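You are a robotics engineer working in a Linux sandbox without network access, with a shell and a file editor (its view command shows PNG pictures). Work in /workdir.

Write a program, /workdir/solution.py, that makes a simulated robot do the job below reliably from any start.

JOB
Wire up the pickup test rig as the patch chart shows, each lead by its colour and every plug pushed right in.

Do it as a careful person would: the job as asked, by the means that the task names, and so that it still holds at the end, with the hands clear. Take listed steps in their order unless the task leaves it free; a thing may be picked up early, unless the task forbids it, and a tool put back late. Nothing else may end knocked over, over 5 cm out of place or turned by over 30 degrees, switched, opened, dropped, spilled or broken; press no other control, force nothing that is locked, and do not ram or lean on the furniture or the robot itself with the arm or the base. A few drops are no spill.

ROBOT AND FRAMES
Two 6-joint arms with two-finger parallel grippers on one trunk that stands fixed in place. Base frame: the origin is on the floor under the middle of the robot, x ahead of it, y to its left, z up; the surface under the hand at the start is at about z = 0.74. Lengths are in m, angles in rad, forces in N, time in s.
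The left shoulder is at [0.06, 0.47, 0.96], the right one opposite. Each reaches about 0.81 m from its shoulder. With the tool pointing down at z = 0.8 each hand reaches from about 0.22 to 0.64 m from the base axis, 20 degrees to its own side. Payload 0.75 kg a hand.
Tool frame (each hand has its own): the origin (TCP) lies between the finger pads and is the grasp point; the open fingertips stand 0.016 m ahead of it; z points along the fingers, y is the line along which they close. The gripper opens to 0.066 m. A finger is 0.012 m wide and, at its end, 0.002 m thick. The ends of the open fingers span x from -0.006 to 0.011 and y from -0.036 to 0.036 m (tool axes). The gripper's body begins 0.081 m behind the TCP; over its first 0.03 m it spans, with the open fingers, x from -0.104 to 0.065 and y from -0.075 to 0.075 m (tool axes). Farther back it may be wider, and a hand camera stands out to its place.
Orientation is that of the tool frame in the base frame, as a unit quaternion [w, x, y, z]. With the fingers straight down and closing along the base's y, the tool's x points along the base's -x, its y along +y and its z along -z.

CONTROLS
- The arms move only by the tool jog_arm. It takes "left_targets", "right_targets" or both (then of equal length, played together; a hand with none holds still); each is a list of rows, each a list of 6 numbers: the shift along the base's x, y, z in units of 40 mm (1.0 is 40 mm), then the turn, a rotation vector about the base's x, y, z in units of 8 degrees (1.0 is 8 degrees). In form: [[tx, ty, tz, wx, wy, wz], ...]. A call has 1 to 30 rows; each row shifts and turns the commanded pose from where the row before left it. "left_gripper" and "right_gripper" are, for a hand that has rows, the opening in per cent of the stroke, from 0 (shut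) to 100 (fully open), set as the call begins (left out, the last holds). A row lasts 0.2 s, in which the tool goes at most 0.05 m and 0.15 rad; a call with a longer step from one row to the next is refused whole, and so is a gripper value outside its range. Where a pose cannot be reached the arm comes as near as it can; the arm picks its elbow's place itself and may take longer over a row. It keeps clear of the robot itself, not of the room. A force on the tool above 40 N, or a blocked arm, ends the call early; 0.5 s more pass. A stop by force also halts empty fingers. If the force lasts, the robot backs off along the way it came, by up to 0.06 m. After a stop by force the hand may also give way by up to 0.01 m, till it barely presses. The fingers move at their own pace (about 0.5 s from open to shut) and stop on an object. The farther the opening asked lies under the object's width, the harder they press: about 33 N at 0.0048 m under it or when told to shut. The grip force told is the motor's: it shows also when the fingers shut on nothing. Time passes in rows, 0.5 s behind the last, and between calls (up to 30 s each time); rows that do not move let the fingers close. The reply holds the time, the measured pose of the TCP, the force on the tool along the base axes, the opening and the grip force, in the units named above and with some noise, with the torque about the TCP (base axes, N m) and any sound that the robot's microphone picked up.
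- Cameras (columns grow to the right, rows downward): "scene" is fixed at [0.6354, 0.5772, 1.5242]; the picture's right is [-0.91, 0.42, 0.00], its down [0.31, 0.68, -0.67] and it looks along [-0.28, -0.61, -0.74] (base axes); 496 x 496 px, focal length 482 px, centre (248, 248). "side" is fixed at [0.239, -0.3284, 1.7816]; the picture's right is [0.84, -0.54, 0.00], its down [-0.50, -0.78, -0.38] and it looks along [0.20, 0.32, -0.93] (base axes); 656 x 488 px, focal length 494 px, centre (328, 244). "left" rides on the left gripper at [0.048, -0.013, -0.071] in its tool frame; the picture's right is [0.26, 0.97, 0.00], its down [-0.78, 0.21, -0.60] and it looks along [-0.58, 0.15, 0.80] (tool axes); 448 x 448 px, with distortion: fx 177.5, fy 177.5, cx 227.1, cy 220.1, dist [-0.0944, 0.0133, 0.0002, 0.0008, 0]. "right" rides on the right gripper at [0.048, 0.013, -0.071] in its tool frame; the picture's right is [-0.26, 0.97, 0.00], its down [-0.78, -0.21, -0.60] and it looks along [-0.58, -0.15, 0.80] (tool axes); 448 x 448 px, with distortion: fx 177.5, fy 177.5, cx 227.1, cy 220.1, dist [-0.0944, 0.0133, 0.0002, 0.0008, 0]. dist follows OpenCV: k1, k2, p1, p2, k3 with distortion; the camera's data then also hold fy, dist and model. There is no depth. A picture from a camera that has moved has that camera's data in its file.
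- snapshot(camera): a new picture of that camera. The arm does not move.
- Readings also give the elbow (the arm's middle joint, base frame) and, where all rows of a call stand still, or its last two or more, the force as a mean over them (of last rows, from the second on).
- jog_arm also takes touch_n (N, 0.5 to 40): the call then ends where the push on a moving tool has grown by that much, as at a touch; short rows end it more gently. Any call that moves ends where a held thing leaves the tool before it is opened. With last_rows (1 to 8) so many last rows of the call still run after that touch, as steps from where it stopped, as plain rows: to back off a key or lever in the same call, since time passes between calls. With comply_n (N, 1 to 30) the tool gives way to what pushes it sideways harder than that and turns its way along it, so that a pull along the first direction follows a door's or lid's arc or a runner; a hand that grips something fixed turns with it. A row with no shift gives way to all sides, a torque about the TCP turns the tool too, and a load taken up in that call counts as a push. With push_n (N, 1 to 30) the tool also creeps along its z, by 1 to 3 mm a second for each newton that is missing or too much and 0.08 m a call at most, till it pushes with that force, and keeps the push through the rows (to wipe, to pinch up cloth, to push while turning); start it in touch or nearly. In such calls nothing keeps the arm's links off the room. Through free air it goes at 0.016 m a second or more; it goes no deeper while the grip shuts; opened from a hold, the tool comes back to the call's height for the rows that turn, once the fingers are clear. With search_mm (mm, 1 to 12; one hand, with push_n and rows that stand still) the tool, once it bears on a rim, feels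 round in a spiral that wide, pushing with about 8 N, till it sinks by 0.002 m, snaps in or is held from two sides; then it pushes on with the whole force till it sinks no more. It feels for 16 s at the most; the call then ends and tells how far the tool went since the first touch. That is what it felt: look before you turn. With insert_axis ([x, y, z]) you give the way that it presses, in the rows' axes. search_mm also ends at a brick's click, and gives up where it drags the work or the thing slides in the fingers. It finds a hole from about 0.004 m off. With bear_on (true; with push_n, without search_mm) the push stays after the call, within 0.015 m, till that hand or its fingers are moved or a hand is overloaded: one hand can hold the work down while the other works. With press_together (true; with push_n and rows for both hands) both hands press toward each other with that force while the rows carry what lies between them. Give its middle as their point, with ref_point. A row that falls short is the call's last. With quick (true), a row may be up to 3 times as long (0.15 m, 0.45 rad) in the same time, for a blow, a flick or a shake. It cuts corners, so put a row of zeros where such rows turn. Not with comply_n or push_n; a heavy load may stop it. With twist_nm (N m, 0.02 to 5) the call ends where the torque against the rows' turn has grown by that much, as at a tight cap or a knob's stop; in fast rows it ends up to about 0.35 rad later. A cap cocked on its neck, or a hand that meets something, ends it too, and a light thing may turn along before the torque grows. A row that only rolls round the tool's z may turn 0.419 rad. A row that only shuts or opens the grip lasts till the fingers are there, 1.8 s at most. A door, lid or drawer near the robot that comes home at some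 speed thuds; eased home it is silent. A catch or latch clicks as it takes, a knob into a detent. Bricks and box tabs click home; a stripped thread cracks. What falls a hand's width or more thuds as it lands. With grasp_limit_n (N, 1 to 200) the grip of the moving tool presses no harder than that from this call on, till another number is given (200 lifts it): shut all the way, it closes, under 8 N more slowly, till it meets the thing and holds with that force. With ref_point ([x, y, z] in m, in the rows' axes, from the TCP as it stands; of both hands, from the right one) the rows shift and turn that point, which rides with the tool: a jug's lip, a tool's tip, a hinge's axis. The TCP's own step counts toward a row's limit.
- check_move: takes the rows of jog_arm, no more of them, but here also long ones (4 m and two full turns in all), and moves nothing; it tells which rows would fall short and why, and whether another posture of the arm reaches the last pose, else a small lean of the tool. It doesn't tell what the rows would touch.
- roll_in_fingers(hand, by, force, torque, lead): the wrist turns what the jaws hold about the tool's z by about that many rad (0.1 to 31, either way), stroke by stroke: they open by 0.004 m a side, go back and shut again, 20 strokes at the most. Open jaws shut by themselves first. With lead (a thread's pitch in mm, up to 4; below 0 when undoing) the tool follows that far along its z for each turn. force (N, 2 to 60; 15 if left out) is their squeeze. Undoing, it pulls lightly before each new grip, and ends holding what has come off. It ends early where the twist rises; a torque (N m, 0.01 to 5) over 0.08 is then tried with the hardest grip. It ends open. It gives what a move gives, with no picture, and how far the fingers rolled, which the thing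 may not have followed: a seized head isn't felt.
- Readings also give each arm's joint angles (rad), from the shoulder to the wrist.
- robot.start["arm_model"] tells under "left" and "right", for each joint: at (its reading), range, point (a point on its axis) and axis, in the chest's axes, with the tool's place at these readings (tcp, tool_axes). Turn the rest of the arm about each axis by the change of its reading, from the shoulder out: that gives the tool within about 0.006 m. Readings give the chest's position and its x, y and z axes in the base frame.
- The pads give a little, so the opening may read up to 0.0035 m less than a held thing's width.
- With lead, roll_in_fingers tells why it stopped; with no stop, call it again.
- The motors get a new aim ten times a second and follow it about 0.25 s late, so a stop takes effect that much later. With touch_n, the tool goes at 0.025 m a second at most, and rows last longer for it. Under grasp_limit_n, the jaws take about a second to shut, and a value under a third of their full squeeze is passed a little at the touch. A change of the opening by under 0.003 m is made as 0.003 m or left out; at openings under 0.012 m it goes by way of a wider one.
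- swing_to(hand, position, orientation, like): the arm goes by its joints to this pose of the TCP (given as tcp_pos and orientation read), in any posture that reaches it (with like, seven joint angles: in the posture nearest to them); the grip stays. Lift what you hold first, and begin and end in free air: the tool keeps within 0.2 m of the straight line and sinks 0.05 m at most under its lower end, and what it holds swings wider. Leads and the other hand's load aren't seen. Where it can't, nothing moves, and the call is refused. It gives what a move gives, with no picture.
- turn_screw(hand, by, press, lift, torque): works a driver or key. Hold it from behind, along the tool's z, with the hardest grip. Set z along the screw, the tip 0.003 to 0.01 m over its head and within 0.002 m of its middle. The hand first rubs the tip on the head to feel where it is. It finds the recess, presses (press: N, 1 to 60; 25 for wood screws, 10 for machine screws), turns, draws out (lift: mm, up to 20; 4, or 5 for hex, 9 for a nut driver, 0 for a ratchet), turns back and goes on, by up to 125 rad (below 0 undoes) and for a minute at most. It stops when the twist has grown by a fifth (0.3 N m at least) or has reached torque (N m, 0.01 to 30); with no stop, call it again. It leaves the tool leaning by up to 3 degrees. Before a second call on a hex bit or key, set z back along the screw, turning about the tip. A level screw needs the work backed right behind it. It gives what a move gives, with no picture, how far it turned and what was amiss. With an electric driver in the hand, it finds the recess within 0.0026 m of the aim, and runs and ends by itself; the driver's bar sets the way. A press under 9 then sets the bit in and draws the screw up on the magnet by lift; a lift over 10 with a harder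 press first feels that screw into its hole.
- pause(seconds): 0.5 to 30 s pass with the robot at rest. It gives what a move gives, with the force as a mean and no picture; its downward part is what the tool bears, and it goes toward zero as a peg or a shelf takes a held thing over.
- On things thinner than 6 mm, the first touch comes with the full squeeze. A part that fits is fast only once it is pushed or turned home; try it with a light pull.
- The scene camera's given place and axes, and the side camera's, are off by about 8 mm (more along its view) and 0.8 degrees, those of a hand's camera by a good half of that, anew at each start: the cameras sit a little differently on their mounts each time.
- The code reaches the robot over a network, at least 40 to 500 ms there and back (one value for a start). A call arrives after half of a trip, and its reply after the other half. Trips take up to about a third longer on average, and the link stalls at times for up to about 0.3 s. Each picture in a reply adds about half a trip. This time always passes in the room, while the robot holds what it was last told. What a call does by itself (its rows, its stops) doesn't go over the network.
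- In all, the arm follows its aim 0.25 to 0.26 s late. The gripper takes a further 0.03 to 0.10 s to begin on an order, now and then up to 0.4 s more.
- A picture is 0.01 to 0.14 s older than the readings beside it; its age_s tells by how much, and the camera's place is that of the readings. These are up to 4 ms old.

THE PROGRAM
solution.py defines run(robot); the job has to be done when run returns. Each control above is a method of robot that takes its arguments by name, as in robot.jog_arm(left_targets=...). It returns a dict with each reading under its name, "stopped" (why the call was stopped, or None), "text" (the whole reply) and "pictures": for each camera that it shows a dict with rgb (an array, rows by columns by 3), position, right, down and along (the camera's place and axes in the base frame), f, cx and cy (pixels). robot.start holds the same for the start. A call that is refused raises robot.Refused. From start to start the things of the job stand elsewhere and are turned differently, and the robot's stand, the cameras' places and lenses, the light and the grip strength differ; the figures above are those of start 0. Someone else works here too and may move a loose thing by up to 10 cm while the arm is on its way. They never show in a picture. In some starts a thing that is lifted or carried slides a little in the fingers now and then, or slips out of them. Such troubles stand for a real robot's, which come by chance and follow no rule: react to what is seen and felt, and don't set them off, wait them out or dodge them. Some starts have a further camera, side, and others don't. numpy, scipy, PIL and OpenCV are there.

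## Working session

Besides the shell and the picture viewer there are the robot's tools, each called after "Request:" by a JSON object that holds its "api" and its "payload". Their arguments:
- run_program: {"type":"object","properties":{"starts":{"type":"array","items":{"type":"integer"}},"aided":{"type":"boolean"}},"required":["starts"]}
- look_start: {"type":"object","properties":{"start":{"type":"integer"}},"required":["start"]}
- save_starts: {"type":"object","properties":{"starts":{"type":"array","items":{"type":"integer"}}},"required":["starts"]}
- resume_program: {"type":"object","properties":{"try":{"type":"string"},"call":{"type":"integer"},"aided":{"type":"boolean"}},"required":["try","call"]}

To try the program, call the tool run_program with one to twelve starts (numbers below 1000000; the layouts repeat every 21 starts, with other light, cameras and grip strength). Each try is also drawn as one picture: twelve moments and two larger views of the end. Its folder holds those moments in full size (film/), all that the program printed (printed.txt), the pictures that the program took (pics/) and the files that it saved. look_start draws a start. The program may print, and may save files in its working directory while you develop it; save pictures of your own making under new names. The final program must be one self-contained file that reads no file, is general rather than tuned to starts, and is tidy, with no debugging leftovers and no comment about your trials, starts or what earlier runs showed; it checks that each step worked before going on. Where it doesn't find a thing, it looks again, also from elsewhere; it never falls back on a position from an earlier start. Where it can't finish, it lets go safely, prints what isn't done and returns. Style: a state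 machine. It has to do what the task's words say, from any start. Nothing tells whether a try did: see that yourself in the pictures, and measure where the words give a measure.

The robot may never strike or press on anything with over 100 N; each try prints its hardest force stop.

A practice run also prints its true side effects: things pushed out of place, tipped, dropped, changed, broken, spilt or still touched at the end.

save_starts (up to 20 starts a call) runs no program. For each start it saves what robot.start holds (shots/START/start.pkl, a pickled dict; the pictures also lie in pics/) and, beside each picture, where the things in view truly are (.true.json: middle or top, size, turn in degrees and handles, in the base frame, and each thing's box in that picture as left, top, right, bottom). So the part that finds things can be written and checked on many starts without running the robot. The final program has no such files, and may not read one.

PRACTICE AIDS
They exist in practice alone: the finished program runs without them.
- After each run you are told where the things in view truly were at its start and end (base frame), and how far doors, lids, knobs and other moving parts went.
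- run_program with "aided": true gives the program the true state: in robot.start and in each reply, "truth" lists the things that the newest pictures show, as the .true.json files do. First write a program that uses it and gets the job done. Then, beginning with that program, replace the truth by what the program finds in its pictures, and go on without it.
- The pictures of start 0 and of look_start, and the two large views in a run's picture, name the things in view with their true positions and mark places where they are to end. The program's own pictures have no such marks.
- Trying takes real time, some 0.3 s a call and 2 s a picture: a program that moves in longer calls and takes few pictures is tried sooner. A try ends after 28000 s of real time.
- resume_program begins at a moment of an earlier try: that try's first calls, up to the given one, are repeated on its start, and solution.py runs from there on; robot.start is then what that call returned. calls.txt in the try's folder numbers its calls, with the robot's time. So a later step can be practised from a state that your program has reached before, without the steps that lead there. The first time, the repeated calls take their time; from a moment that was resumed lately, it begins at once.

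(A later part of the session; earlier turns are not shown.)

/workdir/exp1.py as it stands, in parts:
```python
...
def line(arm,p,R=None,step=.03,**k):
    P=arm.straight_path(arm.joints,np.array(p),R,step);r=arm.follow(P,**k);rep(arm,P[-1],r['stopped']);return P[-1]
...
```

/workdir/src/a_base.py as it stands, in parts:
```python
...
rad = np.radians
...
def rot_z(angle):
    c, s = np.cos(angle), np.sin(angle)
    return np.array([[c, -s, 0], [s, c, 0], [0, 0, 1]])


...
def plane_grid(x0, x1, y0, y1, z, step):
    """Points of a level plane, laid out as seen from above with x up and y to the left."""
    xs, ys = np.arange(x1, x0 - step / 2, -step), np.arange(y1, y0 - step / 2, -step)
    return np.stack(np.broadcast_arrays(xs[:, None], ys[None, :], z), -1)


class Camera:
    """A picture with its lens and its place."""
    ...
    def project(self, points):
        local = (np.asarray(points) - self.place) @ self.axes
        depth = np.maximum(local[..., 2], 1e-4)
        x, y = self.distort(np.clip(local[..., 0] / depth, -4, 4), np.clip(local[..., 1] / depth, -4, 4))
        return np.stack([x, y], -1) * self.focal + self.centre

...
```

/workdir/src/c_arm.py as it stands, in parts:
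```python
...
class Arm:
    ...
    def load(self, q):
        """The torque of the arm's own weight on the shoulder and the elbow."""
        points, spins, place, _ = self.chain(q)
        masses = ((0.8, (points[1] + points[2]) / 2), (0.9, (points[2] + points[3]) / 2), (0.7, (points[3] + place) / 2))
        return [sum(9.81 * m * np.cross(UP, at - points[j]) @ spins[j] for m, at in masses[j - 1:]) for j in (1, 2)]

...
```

```bash
cd /workdir && cat src/c_arm.py src/dev.py exp1.py mk.sh
```

```text
# ---------------------------------------------------------------- the arms

UPPER_ARM = np.array([0.0596, 0.0, 0.3])
FOREARM, HAND = 0.3, 0.1997
ROW_SHIFT, ROW_TURN = 0.04, rad(8)


class Arm:
    """One arm: its calibrated kinematics, and moves that allow for the joints' friction.

    Joint vectors and poses are the true ones, that is the readings with the offsets added.
    """

    def __init__(self, link, name):
        self.link, self.name = link, name
        model = link.reading["arm_model"][name]
        self.side = np.sign(model["axis"][0][2])
        self.shoulder = np.array(model["point"][1]) + np.round(link.reading["chest position"], 2)
        self.limits = np.delete(model["range"], 2, 0).T
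        self.offsets, self.mount_error = np.zeros(6), np.zeros(6)
        self.lag = np.zeros(6)
        self.opening = 100
        place, axes = self.read_pose()
        camera = Camera(link.reading["pictures"][name]).in_frame(place, axes)
        self.mount = camera.place, camera.axes

    def chain(self, q):
        """A point on each joint's axis, the axes, and the tool's pose."""
        waist = rot_z(self.side * q[0])
        upper = waist @ rot_y(q[1])
        elbow = self.shoulder + upper @ UPPER_ARM
        fore = upper @ rot_y(q[2])
        wrist = elbow + fore[:, 2] * FOREARM
        rolled = fore @ rot_z(self.side * q[3])
        axes = rolled @ rot_y(q[4]) @ rot_z(self.side * q[5])
        points = np.array([self.shoulder, self.shoulder, elbow, wrist, wrist, wrist])
        spins = np.array([self.side * UP, waist[:, 1], waist[:, 1],
                          self.side * fore[:, 2], rolled[:, 1], self.side * axes[:, 2]])
        return points, spins, wrist + axes[:, 2] * HAND, axes

    def forward(self, q):
        return self.chain(q)[2:]

    def jacobian(self, q):
        points, spins, place, _ = self.chain(q)
        return np.c_[np.cross(spins, place - points), spins].T

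    def inverse(self, place, axes, near=None):
        """The joints for a tool pose, or None; with near, on the wrist's branch nearest to it."""
        reach = place - axes[:, 2] * HAND - self.shoulder
        upper, crook = norm(UPPER_ARM), np.arctan2(UPPER_ARM[0], UPPER_ARM[2])
        cosine = (reach @ reach - upper ** 2 - FOREARM ** 2) / (2 * upper * FOREARM)
        if abs(cosine) > 1:
            return None
        waist, bend = np.arctan2(reach[1], reach[0]), np.arccos(cosine)
        lift = np.arctan2(norm(reach[:2]), reach[2]) - np.arctan2(FOREARM * np.sin(bend), upper + FOREARM * cosine)
        m = (rot_z(waist) @ rot_y(lift + bend)).T @ axes
        q = np.array([self.side * waist, lift - crook, bend + crook, self.side * np.arctan2(m[1, 2], m[0, 2]),
                      np.arccos(np.clip(m[2, 2], -1, 1)), self.side * np.arctan2(m[2, 1], -m[2, 0])])
        if near is None:
            return q
        flipped = np.r_[q[:3], q[3] + np.pi, -q[4], q[5] + np.pi]
        return min((near + wrap(each - near) for each in (q, flipped)), key=lambda each: norm(each - near))

    def slack(self, q):
        """How far the joints are from their stops, the stretched arm and the straight wrist."""
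        if q is None:
            return -1.0
        return min((q - self.limits[0]).min(), (self.limits[1] - q).min(), q[2] - 0.4, abs(q[4]) - 0.1)

    def reading(self, what):
        return self.link.reading[f"{self.name}_{what}"]

    def read_pose(self):
        quaternion = np.roll(self.reading("orientation"), -1)
        return np.array(self.reading("tcp_pos")), Rotation.from_quat(quaternion).as_matrix()

    def read_joints(self, pose=None):
        """The joint readings, sharpened by the steadier reading of the tool's pose."""
        q = np.delete(self.reading("joint angles"), 2)
        place, axes = pose or self.read_pose()
        weights = np.repeat([10.0, 2.0], 3)
        for _ in range(2):
            at, turned = self.forward(q)
            jacobian = self.jacobian(q) * weights[:, None]
            error = np.r_[place - at, rotvec(axes @ turned.T)] * weights
            q = q + np.linalg.solve(jacobian.T @ jacobian + 0.1 * np.eye(6), jacobian.T @ error)
        return q

    @property
    def joints(self):
        return self.read_joints() + self.offsets

    @property
    def pose(self):
        return self.forward(self.joints)

    def camera_pose(self, q, mount_error=None):
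        error = self.mount_error if mount_error is None else mount_error
        place, axes = self.forward(q)
        return place + axes @ (self.mount[0] + error[:3]), axes @ rot(error[3:]) @ self.mount[1]

    def look(self):
        """A picture from the hand, with the camera's calibrated place; its joints are the read ones."""
        picture = self.link.call("snapshot", camera=self.name)["pictures"][self.name]
        given = Camera(picture)
        axes = given.axes @ self.mount[1].T
        q = self.read_joints((given.place - axes @ self.mount[0], axes))
        camera = Camera(picture, *self.camera_pose(q + self.offsets))
        camera.joints = q
        return camera

    def load(self, q):
        """The torque of the arm's own weight on the shoulder and the elbow."""
        points, spins, place, _ = self.chain(q)
        masses = ((0.8, (points[1] + points[2]) / 2), (0.9, (points[2] + points[3]) / 2), (0.7, (points[3] + place) / 2))
        return [sum(9.81 * m * np.cross(UP, at - points[j]) @ spins[j] for m, at in masses[j - 1:]) for j in (1, 2)]

    def friction(self, q):
        """How far each joint's command runs ahead of it in a slow move."""
        shoulder, elbow = np.abs(self.load(q))
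        return np.array([2.4, 10.5 + 1.1 * shoulder, 4.0 + elbow, 2.0, 3.0, 2.0]) / 1000

    def command(self, q, lag):
        shoulder, elbow = self.load(q)
        sag = np.array([0, 0.002 * (shoulder - 6), 0.011 * (elbow - 1.3), 0, -0.012, 0])
        return self.forward(q - self.offsets + lag - sag)

    def follow(self, path, still=0, opening=None, **options):
        """Runs through joint vectors, one a row; returns the last reply."""
        q, lag = self.joints, self.lag
        poses = [self.command(q, lag)]
        for goal in path:
            lag = np.where(abs(goal - q) > 2e-4, np.sign(goal - q) * self.friction(goal), lag)
            q = goal
            poses.append(self.command(q, lag))
        rows = []
        for (p0, r0), (p1, r1) in zip(poses, poses[1:]):
            shift, turn = p1 - p0, rotvec(r1 @ r0.T)
            parts = int(max(norm(shift) / 0.048, norm(turn) / 0.145)) + 1
            rows += [list(np.r_[shift / ROW_SHIFT, turn / ROW_TURN] / parts)] * parts
        rows += [[0.0] * 6] * still
        if opening is not None:
            self.opening = options[f"{self.name}_gripper"] = opening
        self.lag = lag
        for first in range(0, len(rows), 30):
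            reply = self.link.call("jog_arm", **{f"{self.name}_targets": rows[first:first + 30]}, **options)
            if reply["stopped"]:
                break
        return reply

    def joint_path(self, start, goal, step=0.035):
        """Evenly spaced joint vectors from start to goal, the start left out."""
        probes = [self.forward(q) for q in np.linspace(start, goal, 9)]
        longest = max(max(norm(b[0] - a[0]) / step, norm(rotvec(b[1] @ a[1].T)) / 0.13) for a, b in zip(probes, probes[1:]))
        count = int(max(8 * longest, abs(goal - start).max() / 0.15)) + 1
        return list(np.linspace(start, goal, count + 1)[1:])

    def straight_path(self, start, place, axes=None, step=0.03):
        """Joint vectors that carry the tool along a line, or None where that leaves the arm's reach."""
        p0, r0 = self.forward(start)
        turn = np.zeros(3) if axes is None else rotvec(axes @ r0.T)
        count = int(max(norm(place - p0) / step, norm(turn) / 0.12)) + 1
        path = [start]
        for share in np.arange(1, count + 1) / count:
            q = self.inverse(p0 + share * (place - p0), rot(share * turn) @ r0, path[-1])
            if q is None:
                return None
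            path.append(q)
        return path[1:]

    def settle(self, goal, tolerance=0.001, tries=4):
        """Brings the tool to the pose of these joints in small steps; tells whether it got there."""
        place, axes = self.forward(goal)
        for attempt in range(tries + 1):
            q = self.joints
            at, turned = self.forward(q)
            if norm(at - place) < tolerance and norm(rotvec(axes @ turned.T)) < 15 * tolerance:
                return True
            if attempt < tries:
                target = np.where(abs(goal - q) > 0.001, goal, q)
                self.follow(np.linspace(q, target, int(norm(at - place) / 0.008) + 3)[1:], still=1)
        return False

    def grip(self, opening, **options):
        self.follow([], still=4, opening=opening, **options)
        return self.reading("gripper_width")


class Link:
    """The robot, with its newest readings."""

    def __init__(self, robot):
        self.robot, self.reading = robot, dict(robot.start)

    def call(self, control, **arguments):
        reply = getattr(self.robot, control)(**arguments)
        self.reading.update({key: value for key, value in reply.items() if key != "pictures"})
        return reply


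class Calibration:
    """Joint offsets, camera mounts and the rig's pose, fitted to the hands' views of the panel."""

    SPREAD = np.r_[0.03, 0.015, 0.015, 0.06, 0.04, 0.06, [0.005] * 3, [0.008] * 3]
    MODEL_NOISE = np.diag(np.repeat([0.0003, 0.0012], 3) ** 2)

    def __init__(self, arms, table):
        self.arms, self.views = arms, []
        self.rig = np.array([0.5, -0.07, table + RIG_HEIGHT, 0.0])
        self.panel_z = self.rig[2]

    def on_panel(self, camera, rig=None):
        rig = self.rig if rig is None else rig
        return camera.in_frame(rig[:3], rot_z(rig[3]))

    def to_base(self, point):
        return self.rig[:3] + rot_z(self.rig[3]) @ point

    def count(self, arm):
        return sum(view[0] is arm for view in self.views)

    def add(self, arm, camera):
        """Takes a picture into the fit; tells whether it showed the panel."""
        known = self.count(arm)
        guesses = [self.rig] if known else search_panel(camera, self.rig[2])[:12:3]
        for rig in guesses:
            reaches = (28, 12, 5) if known < 3 else (12, 5)
            found = track_panel(self.on_panel(camera, rig), reaches, (0.01, 0.06))
            if found:
                if not self.views:
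                    self.rig = rig
                seen, information = found
                weight = np.linalg.cholesky(np.linalg.inv(np.linalg.inv(information) + self.MODEL_NOISE)).T
                self.views.append((arm, camera.joints, seen.place, seen.axes, weight))
                self.fit()
                return True
        return False

    def fit(self):
        def residuals(x):
            turn, errors = rot_z(x[3]), [x[4:] / np.tile(self.SPREAD, len(self.arms)), [(x[2] - self.panel_z) / 0.004]]
            for arm, q, place, axes, weight in self.views:
                own = x[4:].reshape(-1, 12)[self.arms.index(arm)]
                at, turned = arm.camera_pose(q + own[:6], own[6:])
                errors.append(weight @ np.r_[(at - x[:3]) @ turn - place, rotvec(turn.T @ turned @ axes.T)])
            return np.concatenate(errors)

        start = np.concatenate([self.rig] + [np.r_[arm.offsets, arm.mount_error] for arm in self.arms])
        result = least_squares(residuals, start, loss="soft_l1", f_scale=3, x_scale=0.01, ftol=1e-4)
        self.rig = result.x[:4]
        for arm, own in zip(self.arms, result.x[4:].reshape(-1, 12)):
            arm.offsets, arm.mount_error = own[:6], own[6:]
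        return result



# ---- development harness
import pickle as _pk, os as _os, time as _tm
np.set_printoptions(precision=4,suppress=True,linewidth=200)
def say(*a):
    with open('log.txt','a') as f: print(f'[{Rec.n}]',*a,file=f)
class Rec:
    n=0
    def __init__(s,robot): s._r=robot; s.start=robot.start; s.Refused=robot.Refused
    def __getattr__(s,name):
        def f(**k):
            r=getattr(s._r,name)(**k); Rec.n+=1
            with open('calls.pkl','ab') as o: _pk.dump((Rec.n,name,k,{a:b for a,b in r.items() if a!='pictures'}),o)
            return r
        return f
def checkpoint(obj,link,tag=''):
    r=link.robot; link.robot=None
    _os.makedirs('ck',exist_ok=True); _pk.dump(obj,open(f'ck/{Rec.n}.pkl','wb')); link.robot=r; say('checkpoint',tag)
def keep(cam,tag,**extra):
    _os.makedirs('views',exist_ok=True)
    _pk.dump(dict(picture=cam.picture,place=cam.place,axes=cam.axes,**extra),open(f'views/{Rec.n:04d}_{tag}.pkl','wb'))
    cv2.imwrite(f'views/{Rec.n:04d}_{tag}.png',cam.rgb[...,::-1])
import sys as _sys, types as _ty
_m=_ty.ModuleType('sol'); _sys.modules['sol']=_m
def _register():
    for k,v in list(globals().items()):
        if isinstance(v,type) and v.__module__==__name__: v.__module__='sol'; setattr(_m,k,v)
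def calibrate(cal,arm):
    s=arm.side
    for x,y,z,yaw,tilt,roll in ((.43,-.1,.91,10,10,0),(-.07,-.05,.11,0,0,0),(-.08,.03,.09,0,35,0),(-.05,0,.09,75,35,0),(-.04,-.1,.09,-25,30,0),(-.05,-.08,.1,110,5,0),(-.05,-.1,.1,-70,0,0),(-.05,-.02,.08,40,15,0)):
        if cal.count(arm): p=cal.to_base(np.array([x,s*y+(0 if s>0 else .06),z]))
        else: p=np.array([.43,-.1 if s>0 else .03,.91])
        q=arm.inverse(p,leaning(s*rad(yaw),rad(tilt)))
        if arm.slack(q)<.05: say('skip',yaw);continue
        arm.follow(arm.joint_path(arm.joints,q),still=1)
        t=_tm.time();ok=cal.add(arm,arm.look());say('cal',arm.name,ok,cal.rig,arm.offsets,arm.mount_error,round(_tm.time()-t,1))
def goto(arm,p,R,**k):
    q=arm.inverse(np.array(p),R);say('goto',q);arm.follow(arm.joint_path(arm.joints,q),**k);return q
def line(arm,p,R=None,step=.03,**k):
    P=arm.straight_path(arm.joints,np.array(p),R,step);r=arm.follow(P,**k);rep(arm,P[-1],r['stopped']);return P[-1]
def rep(arm,q,*a):
    p,R=arm.pose;p1,R1=arm.forward(q);say(arm.name,'at',p,'err',np.round((p-p1)*1e3,1),np.round(np.degrees(rotvec(R@R1.T)),1),arm.reading('force'),arm.reading('gripper_width'),*a)
def shot(link,c,tag=''): keep(Camera(link.call('snapshot',camera=c)['pictures'][c]),c+tag)
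def run(robot):
    _register()
    link=Link(Rec(robot));L,R=Arm(link,'left'),Arm(link,'right');cal=Calibration([L,R],.74)
    T=robot.start['truth']
    goto(L,[.25,.4,1.0],leaning(0,0))
    calibrate(cal,R)
    goto(R,[.3,-.35,1.0],leaning(0,0))
    calibrate(cal,L)
    goto(L,[.3,.1,.95],leaning(rad(-60),rad(30)))
    checkpoint((link,L,R,cal,T),link)
    pl=[t for t in T if t['name']=='white plug'][0];d=heading(rad(pl['yaw']));c=np.array(pl['centre'])
    A=leaning(rad(pl['yaw']),rad(40))@rot_z(np.pi)
    G=np.array([-.001,0,.012])
    p=c+d*.000-A@G
    goto(R,p+[0,0,.1],A,opening=45);keep(R.look(),'far')
    q=line(R,p+[0,0,.025],A);R.settle(q);rep(R,q);keep(R.look(),'near')
    q=line(R,p+[0,0,.002],A,step=.005);R.settle(q);rep(R,q);keep(R.look(),'down')
    r=R.follow(R.straight_path(R.joints,p-[0,0,.012],A,.002),touch_n=3);rep(R,q,r['stopped'],r['text'][:200]);keep(R.look(),'touch')
    say(R.grip(0));rep(R,q);keep(R.look(),'shut')
    checkpoint((link,L,R,cal,T),link)
    line(R,p+[0,0,.06],A);keep(R.look(),'lift');shot(link,'side');shot(link,'scene')
    line(R,p+[0,0,.16],A);shot(link,'side');shot(link,'scene');keep(L.look(),'L')
    goto(R,[.33,-.2,.95],leaning(rad(10),rad(50)));keep(R.look(),'up');shot(link,'side');shot(link,'scene');keep(L.look(),'L')
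    line(R,[.33,-.1,1.05]);keep(L.look(),'L');shot(link,'scene')
    checkpoint((link,L,R,cal,T),link)
#!/bin/bash
cd /workdir; cat src/[a-z]_*.py src/dev.py $1 > solution.py
```

```bash
cd /workdir && ls runs/008_start0 runs/008_start0/views && cat runs/008_start0/log.txt | tail -40 && cat mont.py tr.py && python -c "
import pickle
f=open('runs/008_start0/calls.pkl','rb')
while 1:
    try: c=pickle.load(f)
    except EOFError: break
    if c[0] in (45,47): print(c[1],c[2],c[3]['text'])
"; cat shots/0/pics/*scene.true.json | head -c 2500
```

```text
runs/008_start0:
calls.pkl
calls.txt
ck
film
film.png
log.txt
pics
printed.txt
solution.py
views

runs/008_start0/views:
0037_far.pkl
0037_far.png
0039_near.pkl
0039_near.png
0044_down.pkl
0044_down.png
0046_touch.pkl
0046_touch.png
0048_shut.pkl
0048_shut.png
0050_lift.pkl
0050_lift.png
0051_side.pkl
0051_side.png
0052_scene.pkl
0052_scene.png
0054_side.pkl
0054_side.png
0055_scene.pkl
0055_scene.png
0056_L.pkl
0056_L.png
0058_up.pkl
0058_up.png
0059_side.pkl
0059_side.png
0060_scene.pkl
0060_scene.png
0061_L.pkl
0061_L.png
0063_L.pkl
0063_L.png
0064_scene.pkl
0064_scene.png
[0] goto [ 0.353  -0.5052  2.2491 -0.      1.3977  0.353 ]
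[3] cal right True [ 0.4805 -0.0665  0.7815  0.1867] [-0.      0.0021  0.0036 -0.0211  0.0429 -0.0128] [-0.0001 -0.     -0.0008  0.0013  0.001  -0.0002] 1.5
[5] cal right True [ 0.4821 -0.0669  0.782   0.1805] [ 0.      0.0013  0.0016 -0.0204  0.0457 -0.0075] [-0.0016 -0.0003 -0.0001  0.0023  0.002  -0.0001] 1.2
[7] cal right True [ 0.4815 -0.066   0.7823  0.1811] [ 0.      0.0017  0.0025 -0.0108  0.0406 -0.011 ] [-0.0017 -0.0006 -0.0007  0.0116 -0.0005 -0.0002] 1.6
[9] cal right True [ 0.482  -0.0665  0.7823  0.1828] [-0.      0.0017  0.0014 -0.011   0.0394 -0.0129] [-0.0019 -0.0016 -0.0005  0.0127  0.0012 -0.0001] 1.8
[11] cal right True [ 0.4824 -0.066   0.7819  0.1831] [-0.      0.0033 -0.0006 -0.0111  0.0398 -0.0131] [-0.0019 -0.0015 -0.0002  0.0126  0.001  -0.0001] 1.6
[13] cal right True [ 0.4821 -0.0665  0.7827  0.1831] [ 0.      0.0011  0.0014 -0.0113  0.0401 -0.013 ] [-0.002  -0.0016 -0.0006  0.0124  0.0014 -0.0001] 2.5
[15] cal right True [ 0.4821 -0.0665  0.7826  0.183 ] [-0.      0.0012  0.0014 -0.0114  0.0401 -0.0129] [-0.002  -0.0016 -0.0005  0.0124  0.0013 -0.0001] 1.6
[17] cal right True [ 0.4821 -0.0665  0.7826  0.183 ] [ 0.      0.0014  0.0013 -0.0113  0.0401 -0.0129] [-0.002  -0.0016 -0.0005  0.0124  0.0013 -0.0001] 1.5
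[17] goto [ 0.4636 -0.2763  2.0661  0.      1.3518  0.4636]
[20] cal left True [ 0.4875 -0.0722  0.7824  0.1695] [-0.0058 -0.004  -0.0007  0.0513  0.0278  0.0592] [-0.     -0.0005 -0.0016 -0.0005  0.001  -0.0009] 2.2
[22] cal left True [ 0.485  -0.0695  0.7825  0.1758] [-0.0116 -0.0057 -0.0003  0.0539  0.0299  0.0589] [ 0.0051 -0.0008 -0.0016 -0.0015 -0.0004 -0.0011] 1.6
[24] cal left True [ 0.483  -0.0675  0.7825  0.1807] [-0.0125 -0.0005 -0.0004  0.0549  0.022   0.0626] [ 0.0083  0.0012 -0.0047 -0.0044  0.0008 -0.0014] 1.4
[26] cal left True [ 0.4835 -0.0676  0.7821  0.1798] [-0.013  -0.0009 -0.0004  0.0556  0.0167  0.0611] [ 0.0085  0.0016 -0.0041 -0.0092  0.0028 -0.0015] 1.9
[28] cal left True [ 0.4836 -0.0678  0.782   0.1796] [-0.0131  0.     -0.0017  0.0556  0.017   0.0608] [ 0.0085  0.0015 -0.0042 -0.0092  0.0031 -0.0015] 1.6
[30] cal left True [ 0.4836 -0.0677  0.7821  0.1795] [-0.0129  0.     -0.0014  0.0554  0.0168  0.0611] [ 0.0084  0.0016 -0.0043 -0.0092  0.0032 -0.0015] 1.5
[32] cal left True [ 0.4836 -0.0676  0.7819  0.1796] [-0.013   0.0001 -0.0014  0.0555  0.0168  0.0611] [ 0.0084  0.0016 -0.0043 -0.0091  0.0031 -0.0015] 1.6
[34] cal left True [ 0.4836 -0.0676  0.7819  0.1796] [-0.013   0.0001 -0.0014  0.0554  0.0169  0.0611] [ 0.0085  0.0016 -0.0043 -0.0091  0.0032 -0.0015] 1.3
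[34] goto [ 0.9802  0.0448  1.9893  0.0606  0.5857 -0.1085]
[35] checkpoint 
[35] goto [-0.0453  0.309   2.0794  0.8028  1.0724  0.8717]
[38] right at [ 0.3955 -0.359   0.7804] err [ 0.5 -0.1 -0.4] [ 0.3 -0.5 -0.5] [1.9, 0.3, 3.6] 0.03 None
[38] right at [ 0.3955 -0.359   0.7804] err [ 0.5 -0.1 -0.4] [ 0.3 -0.5 -0.5] [1.9, 0.3, 3.6] 0.03
[40] right at [ 0.3897 -0.3576  0.7564] err [-5.2  1.3 -1.5] [ 0.   0.9 -0.1] [-7.9, -1.1, 3.4] 0.03 None
[43] right at [ 0.3946 -0.3594  0.7576] err [-0.4 -0.5 -0.3] [-0.   0.   0.1] [0.8, 0.7, 2.4] 0.03
[45] right at [ 0.3932 -0.3592  0.7555] err [-1.8 -0.3 -2.3] [ 0.1  0.4 -0.1] [-3.2, 0.0, -0.3] 0.03 stopped in row 2 (right hand): the force on the tool changed by as much as was asked; the commanded pose now lies on the row's line, as far along as the tool got clock: 93.7
left_tcp_pos: [0.3017, 0.0962, 0.9548]
left_orientation: [0.243, 0.53, 0.805, -0.113]
left_force: [-0.2, 0.4, 0.4]
left_ft_torque: [-0.04, 0.04, -0.01]
left_gripper_width: 0.066
left_grasp
[47] 0.0108
[47] right at [ 0.3934 -0.3585  0.7555] err [-1.6  0.4 -2.3] [-0.   0.6  0. ] [-1.1, 0.0, -0.2] 0.0108
[48] checkpoint 
[49] right at [ 0.3978 -0.3605  0.819 ] err [ 2.8 -1.6  3.1] [-0.3 -0.4  0.1] [3.0, 0.6, -5.8] 0.0108 None
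[53] right at [ 0.3986 -0.3581  0.9178] err [3.6 0.8 1.9] [-0.  -0.8  0.1] [-2.1, 0.1, -5.3] 0.0108 None
[56] goto [ 1.115  -0.0804  2.3176 -1.2205  0.7193  1.8408]
[62] right at [ 0.3297 -0.0981  1.0467] err [-0.3  1.9 -3.3] [-0.5  0.   0.2] [-1.5, -8.9, -3.3] 0.0108 None
[64] checkpoint 
import sys, cv2, numpy as np
def mont(files, out, cols=2, scale=1.0, size=None):
    ims=[cv2.imread(f) if isinstance(f,str) else f for f in files]
    ims=[cv2.resize(i,None,fx=scale,fy=scale,interpolation=cv2.INTER_CUBIC if scale>1 else cv2.INTER_AREA) for i in ims]
    h=max(i.shape[0] for i in ims); w=max(i.shape[1] for i in ims)
    rows=(len(ims)+cols-1)//cols
    M=np.zeros((rows*h,cols*w,3),np.uint8)
    for k,i in enumerate(ims):
        M[(k//cols)*h:(k//cols)*h+i.shape[0],(k%cols)*w:(k%cols)*w+i.shape[1]]=i
        if isinstance(files[k],str):
            cv2.putText(M,'/'.join(files[k].split('/')[-3:]).replace('/pics','').replace('.png',''),((k%cols)*w+3,(k//cols)*h+12),0,0.42,(0,255,255),1)
    cv2.imwrite(out,M)
if __name__=='__main__':
    mont(sys.argv[4:],sys.argv[1],int(sys.argv[2]),float(sys.argv[3]))
import json,glob,pickle,numpy as np
def truth(s):
    T={}
    for f in glob.glob(f'shots/{s}/pics/*.true.json'):
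        for t in json.load(open(f))['things']:
            T[(t['name'],tuple(t.get('centre',t.get('top',[]))))]=t
    return list(T.values())
if __name__=='__main__':
    for s in range(23):
        d=pickle.load(open(f'shots/{s}/start.pkl','rb'))
        print(s,list(d['pictures']),d['left_tcp_pos'],d['right_tcp_pos'],d['chest position'],d['arm_model']['left']['point'][1])
        T=truth(s)
        print('   names',set(t['name'] for t in T if 'plug' not in t['name'] and 'lead' not in t['name']))
        for c in 'red blue yellow white green purple'.split():
            print('   ',c,[(t['centre'],t['yaw'],t['tilt']) for t in T if t['name']==c+' plug'],[t['centre'] for t in T if t['name']==c+' patch lead'])
jog_arm {'right_targets': [[np.float64(0.1451265707830024), np.float64(-0.011725127154993409), np.float64(-0.028980214887194822), np.float64(-0.021483164137137436), np.float64(-0.11929679089409292), np.float64(-0.021309371804485527)], [np.float64(-0.001622563173174496), np.float64(0.001268402450363415), np.float64(-0.05013513447102991), np.float64(-0.0010461501399645996), np.float64(0.0010621790730557274), np.float64(-0.002234834419888329)], [np.float64(-0.001625777295528874), np.float64(0.0012709513053821286), np.float64(-0.050118783077729434), np.float64(-0.0010406569156423066), np.float64(0.0010600269448116184), np.float64(-0.0022298229311048107)], [np.float64(-0.0016284768782390269), np.float64(0.0012735739899710774), np.float64(-0.050102426858969484), np.float64(-0.0010350148090911091), np.float64(0.001057621653281229), np.float64(-0.0022249267747302187)], [np.float64(-0.0016306629011295093), np.float64(0.0012762699613783068), np.float64(-0.05008607285149069), np.float64(-0.0010292255747647331), np.float64(0.0010549624511507502), np.float64(-0.002220148377630242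)], [np.float64(-0.0016323365634257625), np.float64(0.001279038619805828), np.float64(-0.05006972801492038), np.float64(-0.0010232910716842351), np.float64(0.0010520486698609435), np.float64(-0.0022154901082698164)], [np.float64(-0.001633499281113171), np.float64(0.0012818793087898683), np.float64(-0.050053399226923645), np.float64(-0.001017213261783034), np.float64(0.001048879721092266), np.float64(-0.0022109542740286893)]], 'touch_n': 3} clock: 93.7
left_tcp_pos: [0.3017, 0.0962, 0.9548]
left_orientation: [0.243, 0.53, 0.805, -0.113]
left_force: [-0.2, 0.4, 0.4]
left_ft_torque: [-0.04, 0.04, -0.01]
left_gripper_width: 0.066
left_grasp_force: 0.1
left_joint angles: [0.99, 0.044, 0.0, 1.979, 0.03, 0.578, -0.197]
left_elbow: [0.1, 0.4089, 1.2569]
right_tcp_pos: [0.3999, -0.3616, 0.7531]
right_orientation: [-0.243, 0.63, 0.703, 0.223]
right_force: [-3.2, 0.0, -0.3]
right_ft_torque: [-0.08, -0.14, -0.09]
right_gripper_width: 0.03
right_grasp_force: 0.0
right_joint angles: [-0.044, 0.59, 0.0, 2.079, 0.956, 0.857, 0.628]
right_elbow: [0.2759, -0.4791, 1.1761]
right joints allow a turn about the tool's z of: [2.443, -3.665]
chest position: [-0.0, -0.0001, 0.9601]
chest axes: [[1.0, 0.0, 0.0], [0.0, 1.0, 0.0], [0.0, 0.0, 1.0]]
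stopped in row 2 (right hand): the force on the tool changed by as much as was asked; the commanded pose now lies on the row's line, as far along as the tool got
jog_arm {'right_targets': [[0.0, 0.0, 0.0, 0.0, 0.0, 0.0], [0.0, 0.0, 0.0, 0.0, 0.0, 0.0], [0.0, 0.0, 0.0, 0.0, 0.0, 0.0], [0.0, 0.0, 0.0, 0.0, 0.0, 0.0]], 'right_gripper': 0} clock: 96.0
left_tcp_pos: [0.3017, 0.0962, 0.9548]
left_orientation: [0.243, 0.531, 0.804, -0.113]
left_force: [-1.0, -0.3, -0.3]
left_mean force: [-0.21, 0.79, -0.02]
left_ft_torque: [0.0, 0.02, 0.03]
left_gripper_width: 0.066
left_grasp_force: 0.1
left_joint angles: [0.99, 0.044, 0.0, 1.979, 0.03, 0.578, -0.197]
left_elbow: [0.1, 0.4089, 1.2569]
right_tcp_pos: [0.4002, -0.3609, 0.7531]
right_orientation: [-0.244, 0.63, 0.703, 0.221]
right_force: [-1.1, 0.0, -0.2]
right_mean force: [-2.96, 0.01, 0.16]
right_ft_torque: [0.03, 0.0, -0.03]
right_gripper_width: 0.0108
right_grasp_force: 32.2
right_joint angles: [-0.042, 0.59, 0.0, 2.079, 0.955, 0.857, 0.632]
right_elbow: [0.2759, -0.4791, 1.1761]
right joints allow a turn about the tool's z of: [2.443, -3.665]
chest position: [-0.0, -0.0001, 0.9601]
chest axes: [[1.0, 0.0, 0.0], [0.0, 1.0, 0.0], [0.0, 0.0, 1.0]]
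{"time_s": 0.0, "things": [{"name": "red patch lead", "centre": [0.343, 0.244, 0.743], "corners": [[0.3, 0.197, 0.746], [0.337, 0.181, 0.746], [0.377, 0.279, 0.742], [0.35, 0.291, 0.742]], "top_z": 0.746, "box": [309, 330, 339, 390]}, {"name": "red plug", "centre": [0.291, 0.176, 0.746], "size": [0.012, 0.012, 0.048], "yaw": 67.0, "tilt": 90, "foot_top_z": [0.74, 0.752], "box": [326, 309, 334, 331]}, {"name": "red plug", "centre": [0.328, 0.16, 0.746], "size": [0.012, 0.012, 0.048], "yaw": 66.0, "tilt": 90, "foot_top_z": [0.74, 0.752], "box": [305, 309, 312, 332]}, {"name": "white patch lead", "centre": [0.425, -0.431, 0.743], "corners": [[0.397, -0.375, 0.746], [0.414, -0.479, 0.742], [0.446, -0.472, 0.742], [0.437, -0.369, 0.746]], "top_z": 0.746, "box": [151, 144, 181, 170]}, {"name": "white plug", "centre": [0.394, -0.352, 0.746], "size": [0.012, 0.012, 0.048], "yaw": 98.0, "tilt": 90, "foot_top_z": [0.74, 0.752], "box": [180, 164, 190, 175]}, {"name": "white plug", "centre": [0.433, -0.346, 0.746], "size": [0.012, 0.012, 0.048], "yaw": 98.0, "tilt": 90, "foot_top_z": [0.74, 0.752], "box": [166, 169, 176, 181]}, {"name": "blue patch lead", "centre": [0.405, 0.277, 0.743], "corners": [[0.376, 0.22, 0.746], [0.416, 0.214, 0.746], [0.427, 0.323, 0.742], [0.398, 0.327, 0.742]], "top_z": 0.746, "box": [278, 356, 321, 424]}, {"name": "blue plug", "centre": [0.372, 0.197, 0.746], "size": [0.012, 0.012, 0.048], "yaw": 82.0, "tilt": 90, "foot_top_z": [0.74, 0.752], "box": [292, 333, 302, 357]}, {"name": "blue plug", "centre": [0.412, 0.191, 0.746], "size": [0.012, 0.012, 0.048], "yaw": 81.0, "tilt": 90, "foot_top_z": [0.74, 0.752], "box": [271, 338, 281, 361]}, {"name": "green patch lead", "centre": [0.535, -0.442, 0.743], "corners": [[0.507, -0.385, 0.746], [0.525, -0.489, 0.742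], [0.556, -0.482, 0.742], [0.546, -0.379, 0.746]], "top_z": 0.746, "box": [108, 152, 138, 179]}, {"name": "green plug", "centre": [0.503, -0.363, 0.746], "size": [0.012, 0.012, 0.048], "yaw": 98.0, "tilt": 90, "foot_top_z": [0.74, 0.752], "box": [137, 173, 146, 185]}, {"name": "green plug", "centre": [0.543, -0.356, 0.746], "size": [0.012, 0.012, 0.048], "yaw": 99.0, "tilt": 90, "foot_top_z": [0.74, 0.752], "box": [121, 178, 131, 191]}, {"name": "yellow patch lead", "centre": [0.567, 0.285, 0.743], "corners": [[0.545, 0.333, 0.742], [0.557, 0.222, 0.746], [0.597, 0.228, 0.746], [0.574, 0.336, 0.742]], "top_z": 0.746, "box": [183, 396, 240, 468]}, {"name": "yellow plug", "centre": [0.56
```

View /workdir/start0/pics/000_side.png

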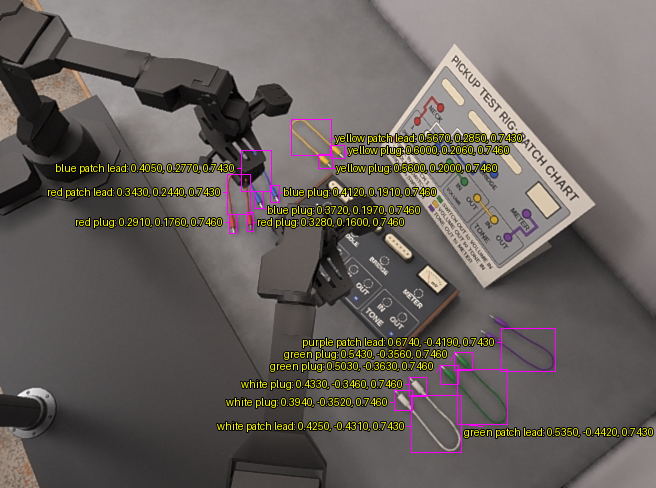

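```bash
cd /workdir && python mont.py v/a.png 3 1.3 runs/008_start0/views/{0037_far,0039_near,0044_down,0048_shut,0050_lift,0058_up}.png
```

```text
(no output)
```

View /workdir/v/a.png

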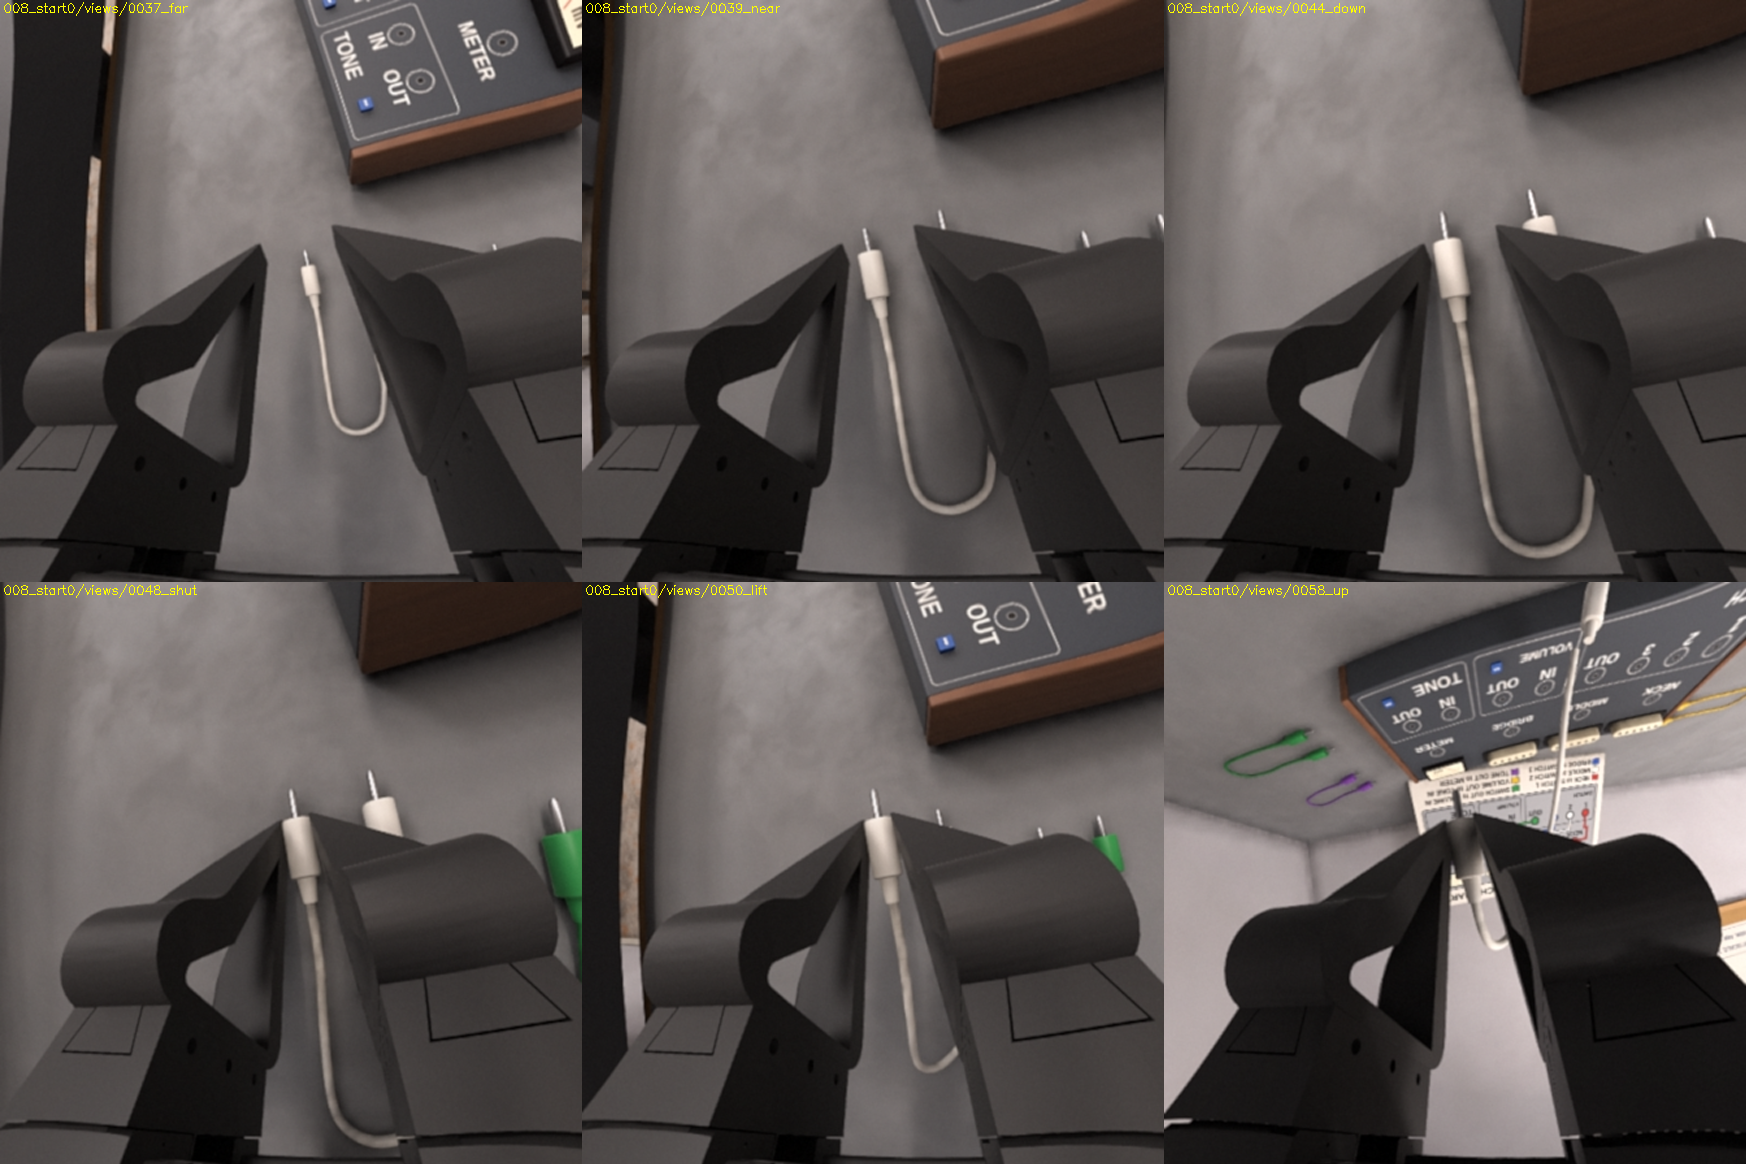

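```bash
cd /workdir && cat > ld.py <<'E'
import sys,types,pickle,glob,numpy as np,cv2
src=''.join(open(f).read() for f in sorted(glob.glob('/workdir/src/[a-z]_*.py')))
S=types.ModuleType('sol');sys.modules['sol']=S;exec(compile(src,'sol','exec'),S.__dict__)
globals().update({k:v for k,v in S.__dict__.items() if not k.startswith('__')})
np.set_printoptions(precision=4,suppress=True,linewidth=200)
def view(f):
    d=pickle.load(open(f,'rb'));c=Camera(d['picture'],d['place'],d['axes']);c.extra=d;return c
def calls(run):
    f=open(run+'/calls.pkl','rb');o=[]
    while 1:
        try:o.append(pickle.load(f))
        except EOFError:return o
E
cat > t1.py <<'E'
from ld import *
ims=[]
for n in ('0037_far','0039_near','0044_down','0048_shut'):
    c=view(f'runs/008_start0/views/{n}.pkl')
    g=plane_grid(-.035,.035,-.015,.015,0,.0001)@rot_z(rad(98)).T+[.394,-.352,.746]
    im=cv2.remap(c.rgb,*c.project(g).astype(np.float32).transpose(2,0,1),cv2.INTER_CUBIC)[...,::-1].copy()
    for k in range(0,701,50): cv2.line(im,(0,k),(30,k),(0,255,255),1);cv2.putText(im,str(35-k//10),(32,k+4),0,.4,(0,255,255))
    for k in (90,150,210): cv2.line(im,(k,0),(k,700),(0,0,255),1)
    ims.append(im)
cv2.imwrite('v/a.png',np.hstack(ims))
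E
python t1.py
```

```text
(no output)
```

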